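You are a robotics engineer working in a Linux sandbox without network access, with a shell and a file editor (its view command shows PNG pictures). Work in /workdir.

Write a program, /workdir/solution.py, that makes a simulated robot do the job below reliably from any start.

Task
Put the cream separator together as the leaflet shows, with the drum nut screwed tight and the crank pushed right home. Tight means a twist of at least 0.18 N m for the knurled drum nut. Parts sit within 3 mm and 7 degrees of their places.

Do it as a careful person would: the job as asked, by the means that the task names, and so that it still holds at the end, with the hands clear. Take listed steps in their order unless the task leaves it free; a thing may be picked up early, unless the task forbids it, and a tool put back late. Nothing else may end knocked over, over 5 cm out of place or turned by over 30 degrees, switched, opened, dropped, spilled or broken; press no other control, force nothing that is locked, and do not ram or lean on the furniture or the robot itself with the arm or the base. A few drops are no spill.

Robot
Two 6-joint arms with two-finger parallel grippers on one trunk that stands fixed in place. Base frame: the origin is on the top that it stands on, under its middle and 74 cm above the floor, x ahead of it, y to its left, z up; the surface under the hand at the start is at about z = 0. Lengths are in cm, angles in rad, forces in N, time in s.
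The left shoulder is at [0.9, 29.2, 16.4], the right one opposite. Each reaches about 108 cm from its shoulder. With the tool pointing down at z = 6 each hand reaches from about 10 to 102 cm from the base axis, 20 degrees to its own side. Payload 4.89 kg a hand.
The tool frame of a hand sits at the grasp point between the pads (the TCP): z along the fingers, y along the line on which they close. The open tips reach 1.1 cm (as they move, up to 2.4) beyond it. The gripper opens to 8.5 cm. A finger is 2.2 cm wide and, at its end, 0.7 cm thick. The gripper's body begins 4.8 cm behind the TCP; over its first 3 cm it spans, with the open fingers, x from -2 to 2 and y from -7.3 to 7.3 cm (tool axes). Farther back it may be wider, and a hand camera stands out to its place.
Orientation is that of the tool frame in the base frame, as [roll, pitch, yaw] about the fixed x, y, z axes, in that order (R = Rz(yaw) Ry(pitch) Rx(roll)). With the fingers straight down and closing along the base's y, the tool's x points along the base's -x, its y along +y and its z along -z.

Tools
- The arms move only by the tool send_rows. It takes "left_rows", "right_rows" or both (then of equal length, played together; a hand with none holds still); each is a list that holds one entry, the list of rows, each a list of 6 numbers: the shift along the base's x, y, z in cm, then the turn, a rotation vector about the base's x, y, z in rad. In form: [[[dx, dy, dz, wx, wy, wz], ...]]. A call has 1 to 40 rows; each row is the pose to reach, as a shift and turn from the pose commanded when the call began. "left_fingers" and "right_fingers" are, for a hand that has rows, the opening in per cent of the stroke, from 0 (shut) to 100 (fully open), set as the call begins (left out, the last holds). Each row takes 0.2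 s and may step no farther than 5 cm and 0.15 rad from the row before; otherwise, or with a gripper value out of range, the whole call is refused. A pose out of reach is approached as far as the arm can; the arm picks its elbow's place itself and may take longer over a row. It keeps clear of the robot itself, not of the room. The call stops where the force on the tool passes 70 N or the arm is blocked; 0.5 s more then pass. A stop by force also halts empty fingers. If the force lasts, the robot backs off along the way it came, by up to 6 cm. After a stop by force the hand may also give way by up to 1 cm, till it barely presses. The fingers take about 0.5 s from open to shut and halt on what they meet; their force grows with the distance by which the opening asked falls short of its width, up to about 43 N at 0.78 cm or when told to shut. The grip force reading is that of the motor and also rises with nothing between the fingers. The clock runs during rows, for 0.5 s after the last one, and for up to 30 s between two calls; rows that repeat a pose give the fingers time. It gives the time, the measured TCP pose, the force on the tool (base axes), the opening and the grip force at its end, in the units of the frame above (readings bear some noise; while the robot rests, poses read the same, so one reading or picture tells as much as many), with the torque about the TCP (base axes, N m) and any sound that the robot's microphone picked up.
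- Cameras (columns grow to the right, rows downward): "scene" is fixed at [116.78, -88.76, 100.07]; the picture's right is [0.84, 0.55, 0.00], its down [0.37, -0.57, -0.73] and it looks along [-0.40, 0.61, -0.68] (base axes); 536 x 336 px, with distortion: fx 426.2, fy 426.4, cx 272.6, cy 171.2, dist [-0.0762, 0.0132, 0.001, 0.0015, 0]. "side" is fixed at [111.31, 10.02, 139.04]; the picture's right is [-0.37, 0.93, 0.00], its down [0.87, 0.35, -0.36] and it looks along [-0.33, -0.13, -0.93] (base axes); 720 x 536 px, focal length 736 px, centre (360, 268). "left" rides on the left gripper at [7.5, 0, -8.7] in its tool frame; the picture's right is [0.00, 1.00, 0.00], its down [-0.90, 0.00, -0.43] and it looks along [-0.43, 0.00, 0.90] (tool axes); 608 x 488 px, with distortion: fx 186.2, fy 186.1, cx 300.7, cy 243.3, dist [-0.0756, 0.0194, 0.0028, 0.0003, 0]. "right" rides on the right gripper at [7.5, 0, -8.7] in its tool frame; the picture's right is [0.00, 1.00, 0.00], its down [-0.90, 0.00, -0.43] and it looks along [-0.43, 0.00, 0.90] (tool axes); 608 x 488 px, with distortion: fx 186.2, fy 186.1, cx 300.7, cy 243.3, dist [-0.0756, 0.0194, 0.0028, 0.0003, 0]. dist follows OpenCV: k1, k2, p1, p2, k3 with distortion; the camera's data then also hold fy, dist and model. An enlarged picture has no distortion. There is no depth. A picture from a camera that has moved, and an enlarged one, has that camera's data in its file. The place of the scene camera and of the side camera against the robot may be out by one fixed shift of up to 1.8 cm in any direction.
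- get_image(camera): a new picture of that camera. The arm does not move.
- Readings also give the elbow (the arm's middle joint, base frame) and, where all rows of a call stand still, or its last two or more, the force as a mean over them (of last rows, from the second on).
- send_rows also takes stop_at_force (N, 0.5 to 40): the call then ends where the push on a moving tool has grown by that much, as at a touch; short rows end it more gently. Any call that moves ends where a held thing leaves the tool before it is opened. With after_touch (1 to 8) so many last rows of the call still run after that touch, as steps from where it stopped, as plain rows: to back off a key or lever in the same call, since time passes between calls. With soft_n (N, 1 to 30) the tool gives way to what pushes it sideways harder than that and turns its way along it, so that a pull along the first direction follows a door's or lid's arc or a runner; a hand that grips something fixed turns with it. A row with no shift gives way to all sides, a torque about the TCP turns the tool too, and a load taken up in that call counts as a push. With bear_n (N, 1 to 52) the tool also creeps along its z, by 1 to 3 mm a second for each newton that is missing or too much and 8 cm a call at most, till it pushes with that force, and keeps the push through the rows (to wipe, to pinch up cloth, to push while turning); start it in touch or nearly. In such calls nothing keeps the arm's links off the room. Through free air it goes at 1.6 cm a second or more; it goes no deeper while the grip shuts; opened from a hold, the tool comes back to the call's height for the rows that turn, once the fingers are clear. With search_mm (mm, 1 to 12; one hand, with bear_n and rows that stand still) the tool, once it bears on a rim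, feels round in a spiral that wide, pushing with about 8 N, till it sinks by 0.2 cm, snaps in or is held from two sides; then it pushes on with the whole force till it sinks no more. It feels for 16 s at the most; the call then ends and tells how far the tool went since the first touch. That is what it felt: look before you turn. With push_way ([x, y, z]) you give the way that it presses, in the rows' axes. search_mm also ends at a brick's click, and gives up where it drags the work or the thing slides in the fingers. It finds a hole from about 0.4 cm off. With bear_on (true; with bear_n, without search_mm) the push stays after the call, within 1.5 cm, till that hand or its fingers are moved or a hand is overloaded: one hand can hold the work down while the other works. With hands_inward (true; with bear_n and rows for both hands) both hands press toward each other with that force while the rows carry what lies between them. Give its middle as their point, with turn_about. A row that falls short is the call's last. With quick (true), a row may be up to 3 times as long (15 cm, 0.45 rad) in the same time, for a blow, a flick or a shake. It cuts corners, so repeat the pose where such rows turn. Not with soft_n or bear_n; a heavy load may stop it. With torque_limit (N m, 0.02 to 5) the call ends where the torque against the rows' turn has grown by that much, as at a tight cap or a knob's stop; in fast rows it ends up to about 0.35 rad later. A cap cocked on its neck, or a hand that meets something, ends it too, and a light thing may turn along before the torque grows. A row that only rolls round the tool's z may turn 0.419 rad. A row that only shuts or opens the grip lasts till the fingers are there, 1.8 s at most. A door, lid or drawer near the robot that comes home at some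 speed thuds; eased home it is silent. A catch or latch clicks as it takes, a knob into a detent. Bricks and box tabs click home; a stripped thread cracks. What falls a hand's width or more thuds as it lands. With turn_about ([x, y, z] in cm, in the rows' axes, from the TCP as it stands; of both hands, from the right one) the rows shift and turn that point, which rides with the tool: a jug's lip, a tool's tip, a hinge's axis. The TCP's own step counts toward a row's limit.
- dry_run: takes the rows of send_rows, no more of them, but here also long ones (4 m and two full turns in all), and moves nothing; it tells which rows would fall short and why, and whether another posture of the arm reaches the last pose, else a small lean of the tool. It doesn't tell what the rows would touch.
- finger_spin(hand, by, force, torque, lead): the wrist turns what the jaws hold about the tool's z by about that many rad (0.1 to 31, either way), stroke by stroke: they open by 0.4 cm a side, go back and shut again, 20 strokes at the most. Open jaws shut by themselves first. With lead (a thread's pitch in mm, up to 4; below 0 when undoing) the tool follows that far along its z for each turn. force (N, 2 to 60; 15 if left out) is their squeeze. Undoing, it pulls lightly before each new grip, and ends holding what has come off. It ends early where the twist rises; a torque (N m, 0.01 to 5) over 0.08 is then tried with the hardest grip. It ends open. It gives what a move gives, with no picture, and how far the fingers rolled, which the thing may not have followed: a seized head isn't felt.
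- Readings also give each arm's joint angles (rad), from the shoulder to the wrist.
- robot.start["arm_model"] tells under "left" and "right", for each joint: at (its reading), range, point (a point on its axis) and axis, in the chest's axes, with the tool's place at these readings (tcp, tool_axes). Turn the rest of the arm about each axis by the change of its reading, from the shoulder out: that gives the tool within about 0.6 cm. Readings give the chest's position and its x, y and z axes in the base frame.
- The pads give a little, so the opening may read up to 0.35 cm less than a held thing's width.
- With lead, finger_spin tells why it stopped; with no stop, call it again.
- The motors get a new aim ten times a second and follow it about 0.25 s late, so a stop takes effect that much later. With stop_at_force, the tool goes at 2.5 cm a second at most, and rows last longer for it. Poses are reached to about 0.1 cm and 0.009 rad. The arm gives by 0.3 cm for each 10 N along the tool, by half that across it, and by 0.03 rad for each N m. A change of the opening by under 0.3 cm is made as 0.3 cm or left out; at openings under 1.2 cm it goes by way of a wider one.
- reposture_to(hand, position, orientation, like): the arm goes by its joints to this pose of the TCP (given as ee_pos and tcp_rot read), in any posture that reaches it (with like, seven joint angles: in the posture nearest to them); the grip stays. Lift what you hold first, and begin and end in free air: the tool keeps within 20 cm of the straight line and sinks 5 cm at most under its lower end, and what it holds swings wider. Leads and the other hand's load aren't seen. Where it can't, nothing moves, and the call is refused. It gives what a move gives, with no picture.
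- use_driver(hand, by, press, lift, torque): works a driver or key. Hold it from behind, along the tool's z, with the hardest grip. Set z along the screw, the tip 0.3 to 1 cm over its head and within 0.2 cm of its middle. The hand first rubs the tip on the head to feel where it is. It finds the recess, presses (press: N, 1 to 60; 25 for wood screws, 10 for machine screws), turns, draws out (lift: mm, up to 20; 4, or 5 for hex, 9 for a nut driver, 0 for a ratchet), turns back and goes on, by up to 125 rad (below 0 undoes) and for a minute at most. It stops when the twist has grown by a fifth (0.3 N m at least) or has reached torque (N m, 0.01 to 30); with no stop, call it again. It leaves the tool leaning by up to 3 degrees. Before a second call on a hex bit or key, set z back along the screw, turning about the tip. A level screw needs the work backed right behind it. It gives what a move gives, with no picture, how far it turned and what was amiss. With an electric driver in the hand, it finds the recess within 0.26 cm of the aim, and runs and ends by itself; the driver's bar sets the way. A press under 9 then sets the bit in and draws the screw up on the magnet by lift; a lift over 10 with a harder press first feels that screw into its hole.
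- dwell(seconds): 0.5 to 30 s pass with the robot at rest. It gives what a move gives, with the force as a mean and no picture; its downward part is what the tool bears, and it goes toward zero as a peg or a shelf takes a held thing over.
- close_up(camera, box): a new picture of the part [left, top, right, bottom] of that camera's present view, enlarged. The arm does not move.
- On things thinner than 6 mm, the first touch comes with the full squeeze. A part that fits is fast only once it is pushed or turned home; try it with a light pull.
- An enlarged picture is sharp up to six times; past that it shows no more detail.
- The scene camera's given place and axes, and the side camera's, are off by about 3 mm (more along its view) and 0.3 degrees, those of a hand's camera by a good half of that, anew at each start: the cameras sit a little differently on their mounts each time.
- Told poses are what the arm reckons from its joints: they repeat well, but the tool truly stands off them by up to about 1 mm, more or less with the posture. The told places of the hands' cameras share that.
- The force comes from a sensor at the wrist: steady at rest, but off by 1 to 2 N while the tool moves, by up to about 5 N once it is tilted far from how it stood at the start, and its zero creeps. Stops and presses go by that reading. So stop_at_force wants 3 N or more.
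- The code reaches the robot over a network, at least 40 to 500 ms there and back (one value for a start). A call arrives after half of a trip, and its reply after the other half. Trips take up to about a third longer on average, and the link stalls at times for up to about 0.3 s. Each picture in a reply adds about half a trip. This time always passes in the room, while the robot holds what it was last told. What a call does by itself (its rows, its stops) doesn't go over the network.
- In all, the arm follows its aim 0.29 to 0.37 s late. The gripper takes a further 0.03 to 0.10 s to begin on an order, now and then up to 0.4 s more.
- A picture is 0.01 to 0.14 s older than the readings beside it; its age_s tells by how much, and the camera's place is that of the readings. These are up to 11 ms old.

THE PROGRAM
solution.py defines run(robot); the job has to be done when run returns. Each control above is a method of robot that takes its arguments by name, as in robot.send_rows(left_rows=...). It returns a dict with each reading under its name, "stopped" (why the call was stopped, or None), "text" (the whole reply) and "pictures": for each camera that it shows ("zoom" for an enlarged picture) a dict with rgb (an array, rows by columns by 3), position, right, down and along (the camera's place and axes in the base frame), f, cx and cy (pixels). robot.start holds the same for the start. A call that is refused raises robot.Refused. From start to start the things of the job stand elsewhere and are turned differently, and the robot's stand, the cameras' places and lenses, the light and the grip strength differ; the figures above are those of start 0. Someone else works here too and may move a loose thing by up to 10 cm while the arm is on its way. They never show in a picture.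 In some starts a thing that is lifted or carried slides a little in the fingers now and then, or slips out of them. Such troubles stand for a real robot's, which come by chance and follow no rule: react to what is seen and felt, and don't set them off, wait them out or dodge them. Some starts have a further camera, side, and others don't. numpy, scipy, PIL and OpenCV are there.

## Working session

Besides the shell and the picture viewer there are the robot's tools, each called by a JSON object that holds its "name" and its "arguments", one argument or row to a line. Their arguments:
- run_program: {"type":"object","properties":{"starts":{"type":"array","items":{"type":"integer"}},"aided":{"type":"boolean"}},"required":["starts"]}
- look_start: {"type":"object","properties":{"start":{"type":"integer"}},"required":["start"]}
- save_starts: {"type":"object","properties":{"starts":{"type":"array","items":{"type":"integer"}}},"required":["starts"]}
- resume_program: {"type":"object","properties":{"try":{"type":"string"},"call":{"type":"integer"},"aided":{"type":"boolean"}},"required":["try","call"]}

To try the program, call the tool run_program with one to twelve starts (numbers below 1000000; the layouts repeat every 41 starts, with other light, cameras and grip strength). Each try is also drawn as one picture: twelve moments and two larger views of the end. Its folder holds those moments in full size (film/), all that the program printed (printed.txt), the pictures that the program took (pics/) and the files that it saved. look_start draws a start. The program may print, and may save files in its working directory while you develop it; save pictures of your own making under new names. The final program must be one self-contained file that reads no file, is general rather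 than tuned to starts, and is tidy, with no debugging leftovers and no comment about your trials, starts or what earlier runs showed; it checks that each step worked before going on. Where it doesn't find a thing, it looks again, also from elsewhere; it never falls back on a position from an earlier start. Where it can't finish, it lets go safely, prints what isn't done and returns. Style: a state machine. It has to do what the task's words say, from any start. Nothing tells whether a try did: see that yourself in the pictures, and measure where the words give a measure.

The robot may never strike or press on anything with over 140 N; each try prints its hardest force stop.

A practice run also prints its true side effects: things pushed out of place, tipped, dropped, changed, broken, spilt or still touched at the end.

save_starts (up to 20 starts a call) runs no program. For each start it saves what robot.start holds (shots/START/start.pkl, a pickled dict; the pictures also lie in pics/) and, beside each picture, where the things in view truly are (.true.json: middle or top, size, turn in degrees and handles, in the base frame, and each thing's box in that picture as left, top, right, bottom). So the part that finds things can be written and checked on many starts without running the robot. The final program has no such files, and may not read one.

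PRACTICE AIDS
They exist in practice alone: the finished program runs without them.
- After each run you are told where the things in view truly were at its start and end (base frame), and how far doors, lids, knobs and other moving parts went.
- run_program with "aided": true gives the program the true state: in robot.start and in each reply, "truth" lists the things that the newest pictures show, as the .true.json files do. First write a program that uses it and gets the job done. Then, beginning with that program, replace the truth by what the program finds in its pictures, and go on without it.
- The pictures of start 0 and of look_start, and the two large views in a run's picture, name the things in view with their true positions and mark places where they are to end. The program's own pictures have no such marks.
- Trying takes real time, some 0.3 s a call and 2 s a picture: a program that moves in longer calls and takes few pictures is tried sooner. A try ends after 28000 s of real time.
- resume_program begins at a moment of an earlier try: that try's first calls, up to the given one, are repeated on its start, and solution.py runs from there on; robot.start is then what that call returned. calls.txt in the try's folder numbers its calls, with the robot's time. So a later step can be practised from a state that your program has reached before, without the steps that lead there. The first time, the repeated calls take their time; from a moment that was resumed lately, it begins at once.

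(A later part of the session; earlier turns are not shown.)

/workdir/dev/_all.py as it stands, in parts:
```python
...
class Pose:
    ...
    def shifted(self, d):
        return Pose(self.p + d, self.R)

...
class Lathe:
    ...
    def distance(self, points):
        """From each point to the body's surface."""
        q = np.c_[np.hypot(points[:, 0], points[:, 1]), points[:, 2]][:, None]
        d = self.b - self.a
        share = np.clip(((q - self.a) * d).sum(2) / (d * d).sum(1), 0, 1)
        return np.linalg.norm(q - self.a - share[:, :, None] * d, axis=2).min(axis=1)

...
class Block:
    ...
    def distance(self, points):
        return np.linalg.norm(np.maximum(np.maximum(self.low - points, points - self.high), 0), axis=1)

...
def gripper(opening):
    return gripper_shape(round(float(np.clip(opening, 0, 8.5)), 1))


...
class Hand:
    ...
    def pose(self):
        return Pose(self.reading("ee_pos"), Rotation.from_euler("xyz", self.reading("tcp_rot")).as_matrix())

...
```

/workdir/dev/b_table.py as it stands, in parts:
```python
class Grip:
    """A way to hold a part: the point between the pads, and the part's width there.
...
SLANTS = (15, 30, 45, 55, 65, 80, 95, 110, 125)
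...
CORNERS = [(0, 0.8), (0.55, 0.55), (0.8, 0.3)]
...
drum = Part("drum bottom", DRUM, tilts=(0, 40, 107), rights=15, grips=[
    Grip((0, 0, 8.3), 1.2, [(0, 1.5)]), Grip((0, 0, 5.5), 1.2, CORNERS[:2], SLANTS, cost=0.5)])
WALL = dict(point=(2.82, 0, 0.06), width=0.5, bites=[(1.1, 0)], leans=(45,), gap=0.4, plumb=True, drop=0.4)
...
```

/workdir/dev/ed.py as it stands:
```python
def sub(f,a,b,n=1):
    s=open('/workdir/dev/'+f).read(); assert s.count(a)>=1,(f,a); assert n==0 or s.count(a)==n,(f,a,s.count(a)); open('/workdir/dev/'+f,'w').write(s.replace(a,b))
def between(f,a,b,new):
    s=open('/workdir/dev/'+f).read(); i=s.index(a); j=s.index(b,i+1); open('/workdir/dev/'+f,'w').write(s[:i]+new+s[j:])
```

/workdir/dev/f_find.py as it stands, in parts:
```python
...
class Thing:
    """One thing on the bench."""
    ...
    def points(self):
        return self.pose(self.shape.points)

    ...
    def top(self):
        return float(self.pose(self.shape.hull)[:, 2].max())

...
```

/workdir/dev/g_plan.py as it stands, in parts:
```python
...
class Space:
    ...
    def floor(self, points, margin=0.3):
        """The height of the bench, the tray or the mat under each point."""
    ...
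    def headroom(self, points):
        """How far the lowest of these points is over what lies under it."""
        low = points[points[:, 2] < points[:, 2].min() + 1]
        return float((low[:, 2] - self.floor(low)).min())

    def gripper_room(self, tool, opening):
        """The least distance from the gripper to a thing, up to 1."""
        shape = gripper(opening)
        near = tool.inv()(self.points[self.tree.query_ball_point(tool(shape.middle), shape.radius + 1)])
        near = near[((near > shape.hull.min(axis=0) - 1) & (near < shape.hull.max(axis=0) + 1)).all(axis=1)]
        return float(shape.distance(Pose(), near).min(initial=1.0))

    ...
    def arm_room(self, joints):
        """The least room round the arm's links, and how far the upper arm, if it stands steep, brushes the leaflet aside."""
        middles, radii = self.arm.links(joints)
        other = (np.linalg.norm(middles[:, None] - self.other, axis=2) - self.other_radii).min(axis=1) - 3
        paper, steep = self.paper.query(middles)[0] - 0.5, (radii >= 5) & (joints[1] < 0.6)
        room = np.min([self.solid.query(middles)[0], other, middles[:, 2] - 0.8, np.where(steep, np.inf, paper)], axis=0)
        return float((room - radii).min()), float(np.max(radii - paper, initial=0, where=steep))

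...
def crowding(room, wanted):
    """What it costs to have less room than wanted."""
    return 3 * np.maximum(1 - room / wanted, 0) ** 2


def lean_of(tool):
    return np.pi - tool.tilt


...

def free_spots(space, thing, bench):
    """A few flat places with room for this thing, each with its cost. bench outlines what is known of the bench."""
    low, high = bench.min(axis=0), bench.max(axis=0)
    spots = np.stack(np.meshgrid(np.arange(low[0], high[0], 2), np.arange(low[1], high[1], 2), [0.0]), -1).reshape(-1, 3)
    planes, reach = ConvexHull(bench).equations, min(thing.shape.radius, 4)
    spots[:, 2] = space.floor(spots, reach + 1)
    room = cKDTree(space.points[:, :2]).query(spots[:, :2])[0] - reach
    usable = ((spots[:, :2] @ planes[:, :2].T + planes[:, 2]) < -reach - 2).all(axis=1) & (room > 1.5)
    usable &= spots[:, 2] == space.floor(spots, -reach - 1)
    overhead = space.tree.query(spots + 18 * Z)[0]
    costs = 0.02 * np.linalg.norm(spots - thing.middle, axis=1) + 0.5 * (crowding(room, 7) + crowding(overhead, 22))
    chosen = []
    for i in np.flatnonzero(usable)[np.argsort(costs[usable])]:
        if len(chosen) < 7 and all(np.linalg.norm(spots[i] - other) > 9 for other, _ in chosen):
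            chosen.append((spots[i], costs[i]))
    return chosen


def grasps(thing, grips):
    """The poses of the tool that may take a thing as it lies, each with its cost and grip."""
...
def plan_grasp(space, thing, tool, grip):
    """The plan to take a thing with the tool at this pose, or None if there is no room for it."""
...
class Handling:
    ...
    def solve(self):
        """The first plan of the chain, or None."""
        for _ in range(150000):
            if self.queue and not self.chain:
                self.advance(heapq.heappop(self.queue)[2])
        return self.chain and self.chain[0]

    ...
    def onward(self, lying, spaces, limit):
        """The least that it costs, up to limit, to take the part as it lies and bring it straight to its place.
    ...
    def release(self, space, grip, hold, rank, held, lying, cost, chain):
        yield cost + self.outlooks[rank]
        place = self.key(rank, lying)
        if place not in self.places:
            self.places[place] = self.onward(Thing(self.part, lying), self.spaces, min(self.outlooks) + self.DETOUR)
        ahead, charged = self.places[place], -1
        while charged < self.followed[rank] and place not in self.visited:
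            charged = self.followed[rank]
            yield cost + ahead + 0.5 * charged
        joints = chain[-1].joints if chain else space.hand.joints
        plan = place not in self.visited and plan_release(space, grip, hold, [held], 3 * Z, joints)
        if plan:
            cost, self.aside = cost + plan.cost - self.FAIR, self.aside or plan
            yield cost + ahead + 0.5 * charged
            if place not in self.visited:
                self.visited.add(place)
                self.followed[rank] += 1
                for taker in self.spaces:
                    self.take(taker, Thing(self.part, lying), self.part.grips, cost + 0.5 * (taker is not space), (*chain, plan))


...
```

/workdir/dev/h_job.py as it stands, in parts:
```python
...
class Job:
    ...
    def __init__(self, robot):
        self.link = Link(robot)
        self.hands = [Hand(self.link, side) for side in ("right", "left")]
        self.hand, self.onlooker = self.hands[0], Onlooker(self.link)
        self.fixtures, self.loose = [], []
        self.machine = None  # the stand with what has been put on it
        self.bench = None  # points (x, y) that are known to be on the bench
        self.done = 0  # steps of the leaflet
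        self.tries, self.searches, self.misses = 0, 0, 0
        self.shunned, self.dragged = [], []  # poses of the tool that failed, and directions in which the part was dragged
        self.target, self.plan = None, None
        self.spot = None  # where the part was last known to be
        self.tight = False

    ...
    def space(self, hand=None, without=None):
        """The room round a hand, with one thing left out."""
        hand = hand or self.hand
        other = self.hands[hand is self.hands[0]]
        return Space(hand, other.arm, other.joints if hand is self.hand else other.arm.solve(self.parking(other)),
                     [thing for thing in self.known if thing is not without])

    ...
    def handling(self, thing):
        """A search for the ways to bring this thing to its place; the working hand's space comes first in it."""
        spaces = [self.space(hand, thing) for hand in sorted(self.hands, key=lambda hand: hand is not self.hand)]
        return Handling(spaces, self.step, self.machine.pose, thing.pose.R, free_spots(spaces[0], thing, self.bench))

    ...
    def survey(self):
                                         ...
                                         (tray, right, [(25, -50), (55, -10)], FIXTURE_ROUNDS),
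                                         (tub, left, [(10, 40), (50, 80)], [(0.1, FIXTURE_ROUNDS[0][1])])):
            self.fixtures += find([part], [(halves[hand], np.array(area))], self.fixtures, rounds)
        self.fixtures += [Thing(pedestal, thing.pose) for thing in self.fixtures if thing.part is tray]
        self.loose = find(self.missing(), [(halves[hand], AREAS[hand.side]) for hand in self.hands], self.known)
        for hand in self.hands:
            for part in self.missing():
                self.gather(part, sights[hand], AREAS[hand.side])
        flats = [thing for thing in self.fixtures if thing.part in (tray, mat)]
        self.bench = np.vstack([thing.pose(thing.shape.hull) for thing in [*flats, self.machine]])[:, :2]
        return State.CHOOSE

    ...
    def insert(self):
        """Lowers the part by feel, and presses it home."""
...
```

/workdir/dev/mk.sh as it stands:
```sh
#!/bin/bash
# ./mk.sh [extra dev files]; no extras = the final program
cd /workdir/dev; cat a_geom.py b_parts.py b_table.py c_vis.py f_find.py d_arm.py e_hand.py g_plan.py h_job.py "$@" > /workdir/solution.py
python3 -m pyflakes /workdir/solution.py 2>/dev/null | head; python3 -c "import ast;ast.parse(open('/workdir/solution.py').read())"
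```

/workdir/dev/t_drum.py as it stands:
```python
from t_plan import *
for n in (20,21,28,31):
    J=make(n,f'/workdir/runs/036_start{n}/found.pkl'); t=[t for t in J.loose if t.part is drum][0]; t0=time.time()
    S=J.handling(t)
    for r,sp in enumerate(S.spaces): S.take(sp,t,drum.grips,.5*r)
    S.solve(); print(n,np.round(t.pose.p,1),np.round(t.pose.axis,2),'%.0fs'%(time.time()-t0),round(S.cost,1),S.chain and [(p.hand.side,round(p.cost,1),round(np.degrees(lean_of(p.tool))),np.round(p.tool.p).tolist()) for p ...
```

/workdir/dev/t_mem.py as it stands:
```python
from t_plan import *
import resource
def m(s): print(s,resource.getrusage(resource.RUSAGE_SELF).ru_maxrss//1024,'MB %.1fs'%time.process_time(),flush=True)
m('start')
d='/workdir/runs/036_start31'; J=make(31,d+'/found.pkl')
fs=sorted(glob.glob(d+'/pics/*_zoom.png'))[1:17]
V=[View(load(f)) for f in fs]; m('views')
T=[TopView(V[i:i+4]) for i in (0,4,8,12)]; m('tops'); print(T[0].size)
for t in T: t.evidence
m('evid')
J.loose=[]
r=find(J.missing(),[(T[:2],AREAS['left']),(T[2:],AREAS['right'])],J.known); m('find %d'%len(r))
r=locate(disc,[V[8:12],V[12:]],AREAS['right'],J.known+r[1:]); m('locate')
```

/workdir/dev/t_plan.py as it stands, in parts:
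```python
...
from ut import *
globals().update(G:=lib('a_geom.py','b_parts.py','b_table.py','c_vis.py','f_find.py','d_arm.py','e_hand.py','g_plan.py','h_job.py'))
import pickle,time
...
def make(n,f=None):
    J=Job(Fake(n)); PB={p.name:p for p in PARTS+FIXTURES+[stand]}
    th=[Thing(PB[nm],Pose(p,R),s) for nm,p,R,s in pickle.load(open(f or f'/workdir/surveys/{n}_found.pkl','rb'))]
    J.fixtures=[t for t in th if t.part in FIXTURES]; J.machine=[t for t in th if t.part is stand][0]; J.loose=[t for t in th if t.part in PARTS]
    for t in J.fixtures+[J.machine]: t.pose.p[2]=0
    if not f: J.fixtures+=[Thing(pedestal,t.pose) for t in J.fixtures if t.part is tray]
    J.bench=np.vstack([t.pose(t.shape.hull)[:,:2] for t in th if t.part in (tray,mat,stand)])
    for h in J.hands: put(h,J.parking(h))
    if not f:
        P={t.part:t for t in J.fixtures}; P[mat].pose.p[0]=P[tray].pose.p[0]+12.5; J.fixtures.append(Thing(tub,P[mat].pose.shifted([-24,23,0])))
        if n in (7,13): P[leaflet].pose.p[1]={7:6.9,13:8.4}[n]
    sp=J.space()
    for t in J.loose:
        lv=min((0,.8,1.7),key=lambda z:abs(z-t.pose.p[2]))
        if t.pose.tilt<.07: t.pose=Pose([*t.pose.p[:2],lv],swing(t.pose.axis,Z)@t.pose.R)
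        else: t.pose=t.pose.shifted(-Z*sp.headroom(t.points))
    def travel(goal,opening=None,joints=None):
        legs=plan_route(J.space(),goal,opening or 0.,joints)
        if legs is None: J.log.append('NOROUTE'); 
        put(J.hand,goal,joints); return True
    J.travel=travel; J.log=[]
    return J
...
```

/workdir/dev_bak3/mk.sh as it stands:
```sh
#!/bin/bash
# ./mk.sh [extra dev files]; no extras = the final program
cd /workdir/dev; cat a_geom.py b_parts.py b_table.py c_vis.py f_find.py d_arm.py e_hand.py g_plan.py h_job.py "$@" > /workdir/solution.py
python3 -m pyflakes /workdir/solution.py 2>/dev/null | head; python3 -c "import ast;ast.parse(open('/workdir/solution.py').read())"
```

```bash
cd /workdir/dev; sed -i 's/^for t in T: t.evidence//' t_mem.py; python3 t_mem.py | tail -2; cat > /tmp/t.py <<'EOF'
import sys; sys.path.insert(0,'/workdir/dev')
from t_plan import *
import collections
n=21
J=make(n,f'/workdir/runs/036_start{n}/found.pkl'); t=[t for t in J.loose if t.part is drum][0]
print(np.round(J.hand.arm.low,2),np.round(J.hand.arm.high,2),t.bottom)
sp=J.space(J.hands[0],t)
for c,tool,g in sorted(grasps(t,drum.grips),key=lambda x:x[0])[:60:3]:
    j=sp.arm.solve(tool)
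    print('%.1f lean %.0f'%(c,np.degrees(lean_of(tool))),np.round(tool.p,1),'head %.2f'%sp.headroom(tool(gripper(g.open).hull)),'own %.2f'%gripper(g.open).distance(tool,t.points).min(),'room %.2f'%sp.gripper_room(tool,g.open),None if j is None else (np.round(j,1),np.round(sp.arm_room(j),1)))
EOF
python3 /tmp/t.py
```

```text
find 20 240 MB 26.9s
locate 272 MB 41.7s
[-2.97 -1.66  0.03 -1.15 -2.97 -3.05] [2.97 1.95 2.86 4.76 2.97 3.05] 0.0
2.1 lean 27 [ 29.1 -47.8   3.3] head 0.66 own 0.50 room 1.00 None
2.2 lean 42 [ 28.8 -47.7   3. ] head 0.54 own 0.50 room 1.00 None
2.3 lean 52 [ 28.6 -47.7   2.8] head 0.51 own 0.50 room 1.00 None
2.3 lean 27 [ 28.5 -47.7   3.3] head 0.63 own 0.50 room 1.00 None
2.4 lean 42 [ 29.  -47.8   3.6] head 1.09 own 0.50 room 1.00 None
2.4 lean 42 [ 29.  -47.8   3.6] head 1.09 own 0.50 room 1.00 None
2.4 lean 12 [ 30.  -47.8   3.8] head 1.22 own 0.50 room 1.00 None
2.4 lean 12 [ 30.  -47.8   3.8] head 1.22 own 0.50 room 1.00 None
2.5 lean 52 [ 28.7 -47.7   3.4] head 1.10 own 0.50 room 1.00 None
2.5 lean 52 [ 28.7 -47.7   3.4] head 1.10 own 0.50 room 1.00 None
2.6 lean 3 [ 29.4 -47.8   3.7] head 1.30 own 0.50 room 1.00 (array([-0.8, -0.4,  2.7,  2.3,  1.6, -0.7]), array([9.6, 0. ]))
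2.7 lean 31 [ 29.1 -47.4   3.2] head 0.24 own 0.50 room 1.00 None
2.7 lean 62 [ 28.4 -47.7   3.2] head 1.12 own 0.50 room 1.00 None
2.7 lean 62 [ 28.4 -47.7   3.2] head -1.21 own 0.50 room 1.00 None
2.7 lean 45 [ 28.8 -48.1   3. ] head 0.13 own 0.51 room 1.00 None
2.8 lean 19 [ 29.5 -47.4   3.4] head 0.43 own 0.50 room 1.00 None
2.8 lean 18 [ 30.3 -47.8   3.4] head 0.78 own 0.00 room 1.00 (array([-0.6, -0.1,  2.6,  2.2,  1.7,  2.6]), array([9.6, 0. ]))
2.9 lean 54 [ 28.6 -47.4   2.8] head 0.10 own 0.50 room 1.00 None
2.9 lean 31 [ 29.5 -47.3   3.7] head 0.71 own 0.50 room 1.00 None
2.9 lean 31 [ 29.5 -47.3   3.7] head 0.71 own 0.50 room 1.00 None
```

```bash
cd /workdir/dev; cat >> /tmp/t.py <<'EOF'
print()
for c,tool,g in sorted(grasps(t,drum.grips),key=lambda x:x[0]):
    j=sp.arm.solve(tool)
    if j is not None and lean_of(tool)<.3: print('lean %.0f'%np.degrees(lean_of(tool)),np.round(j,2),[sp.arm.solve(tool.shifted(s),j) is not None for s in (6*Z,-6*tool.axis)],[round(gripper(g.open).distance(tool.shifted(-tool.axis*d),t.points).min(),2) for d in (0,1,2.5)],bool(plan_grasp(sp,t,tool,g)))
S=J.handling(t); print(S.spots,S.outlooks)
EOF
python3 /tmp/t.py | tail -n +23 | cut -c1-600
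```

```text
lean 3 [-0.78 -0.37  2.74  2.33  1.6   2.41] [True, True] [np.float64(0.5), np.float64(0.5), np.float64(1.08)] True
lean 3 [-0.78 -0.37  2.74  2.33  1.6  -0.73] [True, True] [np.float64(0.5), np.float64(0.5), np.float64(1.08)] True
lean 3 [-0.76 -0.36  2.72  2.33  1.6   2.43] [True, True] [np.float64(0.09), np.float64(0.49), np.float64(0.77)] True
lean 3 [-0.8  -0.41  2.75  2.3   1.6   2.39] [True, True] [np.float64(0.5), np.float64(0.59), np.float64(1.41)] True
lean 3 [-0.8  -0.41  2.75  2.3   1.6  -0.75] [True, True] [np.float64(0.5), np.float64(0.59), np.float64(1.41)] True
lean 3 [-0.76 -0.36  2.72  2.33  1.6  -0.72] [True, True] [np.float64(0.09), np.float64(0.49), np.float64(0.77)] True
lean 14 [-0.54 -0.29  2.77  2.55  1.81  2.73] [True, True] [np.float64(0.5), np.float64(0.5), np.float64(1.08)] True
lean 14 [-0.54 -0.29  2.77  2.55  1.81 -0.41] [True, True] [np.float64(0.5), np.float64(0.5), np.float64(1.08)] True
lean 14 [-0.96 -0.31  2.67  2.13  1.46 -1.01] [True, True] [np.float64(0.51), np.float64(0.51), np.float64(1.1)] True
lean 14 [-0.96 -0.32  2.67  2.13  1.46  2.14] [True, True] [np.float64(0.51), np.float64(0.51), np.float64(1.1)] True
lean 14 [-0.52 -0.28  2.76  2.54  1.81  2.74] [True, True] [np.float64(0.06), np.float64(0.45), np.float64(0.78)] True
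lean 14 [-0.54 -0.33  2.78  2.52  1.81  2.72] [True, True] [np.float64(0.5), np.float64(0.59), np.float64(1.42)] True
lean 14 [-0.54 -0.33  2.78  2.52  1.81 -0.42] [True, True] [np.float64(0.5), np.float64(0.59), np.float64(1.42)] True
lean 14 [-0.52 -0.28  2.76  2.54  1.81 -0.4 ] [True, True] [np.float64(0.06), np.float64(0.45), np.float64(0.78)] True
lean 14 [-0.98 -0.34  2.67  2.1   1.47 -1.03] [True, True] [np.float64(0.51), np.float64(0.55), np.float64(1.41)] True
lean 14 [-0.94 -0.3   2.66  2.13  1.46 -0.99] [True, True] [np.float64(0.06), np.float64(0.45), np.float64(0.75)] True
lean 14 [-0.94 -0.3   2.66  2.13  1.46  2.15] [True, True] [np.float64(0.06), np.float64(0.45), np.float64(0.75)] True
lean 14 [-0.98 -0.34  2.68  2.1   1.47  2.12] [True, True] [np.float64(0.51), np.float64(0.55), np.float64(1.41)] True
[] [0.26982878 8.26982878]
```

```bash
cd /workdir/dev; python3 - <<'EOF'
from ed import *
f='g_plan.py'
between(f,'def free_spots','    chosen = []','''def free_spots(space, thing, bench):
    """A few flat places with room for this thing, each with its cost. bench gives two corners of the bench's top."""
    reach = min(thing.shape.radius, 4)
    spots = np.stack(np.meshgrid(*[np.arange(low + reach + 2, high - reach - 2, 1.5) for low, high in bench.T], [0.0]), -1).reshape(-1, 3)
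    spots[:, 2] = space.floor(spots, reach)
    room = cKDTree(space.points[:, :2]).query(spots[:, :2])[0] - reach
    usable = (room > 0.8) & (spots[:, 2] == space.floor(spots, -reach))
    overhead, brink = space.tree.query(spots + 18 * Z)[0], np.abs(spots[:, None, :2] - bench).min(axis=(1, 2))
    costs = (0.02 * np.linalg.norm(spots - thing.middle, axis=1) + 0.5 * (crowding(room, 7) + crowding(overhead, 22))
             + crowding(brink, 14) + crowding(spots[:, 0] - bench[0, 0], 25))
''')
sub(f,'if len(chosen) < 7 and','if len(chosen) < 8 and')
sub('h_job.py','''        flats = [thing for thing in self.fixtures if thing.part in (tray, mat)]
        self.bench = np.vstack([thing.pose(thing.shape.hull) for thing in [*flats, self.machine]])[:, :2]
''','''        under = np.vstack([thing.points[:, :2] for thing in self.known if thing.part is not tub])
        self.bench = np.array([under.min(axis=0) - [0, 4], under.max(axis=0) + [0, 4]])
''')
sub('h_job.py','self.bench = None  # points (x, y) that are known to be on the bench','self.bench = None  # two corners (x, y) of what is known to be bench')
sub('t_plan.py','J.bench=np.vstack([t.pose(t.shape.hull)[:,:2] for t in th if t.part in (tray,mat,stand)])','u=np.vstack([t.points[:,:2] for t in th if t.part is not tub]); J.bench=np.array([u.min(0)-[0,4],u.max(0)+[0,4]])')
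sub('b_table.py','''Grip((0, 0, 5.5), 1.2, CORNERS[:2], SLANTS, cost=0.5)])''','''Grip((0, 0, 5.5), 1.2, CORNERS[:2], SLANTS, cost=0.5),
    Grip((0, 0, 1.65), 6.2, CORNERS[:2], SLANTS[2:], cost=2)])''')
EOF
python3 t_drum.py; python3 t_plan.py
```

```text
20 [ 35.4 -32.9   3.5] [-0.91  0.28 -0.3 ] 11s 21.2 [('left', np.float64(0.3), 2, [30.0, -31.0, 3.0]), ('left', np.float64(0.1), 2, [34.0, -33.0, 4.0]), ('left', np.float64(0.1), 28, [33.0, -33.0, 3.0]), ('left', np.float64(1.3), 70, [45.0, 19.0, 6.0]), ('left', np.float64(0.1), 0, [45.0, 20.0, 9.0])]
21 [ 35.1 -48.    3.5] [-0.95  0.04 -0.3 ] 9s 21.5 [('right', np.float64(0.6), 18, [30.0, -48.0, 4.0]), ('right', np.float64(0.9), 18, [34.0, -47.0, 4.0]), ('right', np.float64(0.9), 62, [33.0, -48.0, 3.0]), ('right', np.float64(0.6), 45, [35.0, -46.0, 7.0]), ('right', np.float64(0.7), 0, [34.0, -47.0, 9.0])]
28 [ 28.7 -41.3   0.8] [-0.6  -0.22  0.77] 5s 11.1 [('right', np.float64(1.1), 16, [26.0, -42.0, 7.0]), ('right', np.float64(0.5), 55, [26.0, -37.0, 7.0]), ('right', np.float64(1.7), 0, [25.0, -37.0, 9.0])]
31 [ 39.5 -30.8   0.8] [-0.63  0.03  0.77] 2s 8.4 [('right', np.float64(0.2), 6, [36.0, -31.0, 7.0]), ('right', np.float64(0.4), 45, [36.0, -28.0, 7.0]), ('right', np.float64(0.2), 0, [35.0, -28.0, 9.0])]
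0 18s seal:l4.3/45>45(3s) cone di:r1.9/0>0 float:r1.8/0>0 crank:r5.3/24>65
3 24s cone di:l2.0/0>0 cone di:r1.9/0>0 crank:r12.7/3>DOWN0/t90@36,-13 crank:l5.2/35>55
7 46s cone di:r1.6/24>0 stopper:r4.8/47>45(4s) crank:r20.4/1>DOWN0/t90@46,-8 crank:r12.0/45>DOWN48/t73@46,-8 crank:l2.6/13>60
12 41s float:r1.6/0>0 tank:l2.5/15>15 stopper:r5.2/58>30(4s) crank:r20.2/2>DOWN0/t90@34,-11 crank:r10.9/45>DOWN48/t73@43,-29 crank:r2.3/53>20
13 50s seal:r4.3/45>45(3s) steel s:l3.5/0>0 float:r1.6/0>0 tank:r1.9/15>15 crank:r18.6/1>DOWN0/t90@35,-9 crank:r11.5/45>DOWN48/t73@43,-30 crank:r2.9/53>20
20 73s drum bo:l21.1/3>DOWN3/t107@34,-32 drum bo:l0.3/0>0 seal:l4.0/45>45(3s) cone di:r2.0/0>0 float:l1.6/0>0 stopper:l3.3/39>45(5s) crank:r21.7/15>DOWN15/t90@44,-12 crank:r12.5/45>DOWN48/t73@44,-12 crank:l2.7/13>60
21 49s drum bo:r21.0/18>DOWN18/t107@34,-46 drum bo:r0.6/0>0 float:r1.7/0>0 crank:r18.8/1>DOWN0/t90@45,-24 crank:r11.5/30>DOWN61/t73@45,-24 crank:r1.8/43>30
28 27s drum bo:r11.1/16>DOWN55/t0@23,-36 drum bo:l1.0/0>0 seal:r4.5/45>45(3s) float:r1.8/0>0 tank:l2.2/0>0 stopper:r4.1/21>65(5s) crank:l4.8/25>65
25 72s seal:r4.2/45>45(3s) float:r1.5/0>0 tank:l2.5/15>15(3s) stopper:r12.3/10>DOWN5/t90@43,-28 stopper:r2.4/45>45 crank:r19.5/0>DOWN0/t90@36,-9 crank:r12.2/45>DOWN48/t73@43,-28 crank:l3.7/33>40
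34 30s seal:r3.8/45>45(3s) float:l1.7/0>0 stopper:l11.3/4>DOWN5/t90@52,-31 stopper:r2.9/35>55(4s) crank:r4.0/35>55
31 51s drum bo:r8.3/5>DOWN45/t0@34,-28 drum bo:r0.5/0>0 seal:r3.9/45>45(3s) cone di:l1.9/12>0 cone di:r1.9/12>0 stopper:r14.4/23>DOWN20/t90@52,-26 stopper:r2.3/45>45 crank:r22.0/1>DOWN0/t90@45,-4 crank:r14.5/60>DOWN34/t73@45,-4 crank:l6.0/63>10
38 43s float:r1.8/0>0 stopper:r3.1/34>55(4s) crank:r20.2/1>DOWN0/t90@46,-13 crank:r11.9/45>DOWN48/t73@46,-13 crank:l2.7/13>60
```

```bash
cd /workdir/dev; python3 - <<'EOF'
from ed import *
f='g_plan.py'
sub(f,'''            self.places[place] = self.onward(Thing(self.part, lying), self.spaces, min(self.outlooks) + self.DETOUR)
        ahead, charged = self.places[place], -1
''','''            thing = Thing(self.part, lying)
            clear = space.tree.query(thing.points[::3], distance_upper_bound=1)[0].min() > 0.8
            self.places[place] = self.onward(thing, self.spaces, min(self.outlooks) + self.DETOUR) if clear else None
        ahead, charged = self.places[place], -1
        if ahead is None:
            return
''')
EOF
python3 t_drum.py | cut -c1-100; ./mk.sh z_dev.py; rm -rf /workdir/runs/0[012]*/pics /workdir/runs/0[012]*/film
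```

```text
20 [ 35.4 -32.9   3.5] [-0.91  0.28 -0.3 ] 10s 21.2 [('left', np.float64(0.3), 2, [30.0, -31.0, 3.0]
21 [ 35.1 -48.    3.5] [-0.95  0.04 -0.3 ] 8s 21.5 [('right', np.float64(0.6), 18, [30.0, -48.0, 4.0
28 [ 28.7 -41.3   0.8] [-0.6  -0.22  0.77] 4s 11.1 [('right', np.float64(1.1), 16, [26.0, -42.0, 7.0
31 [ 39.5 -30.8   0.8] [-0.63  0.03  0.77] 2s 8.4 [('right', np.float64(0.2), 6, [36.0, -31.0, 7.0])
```

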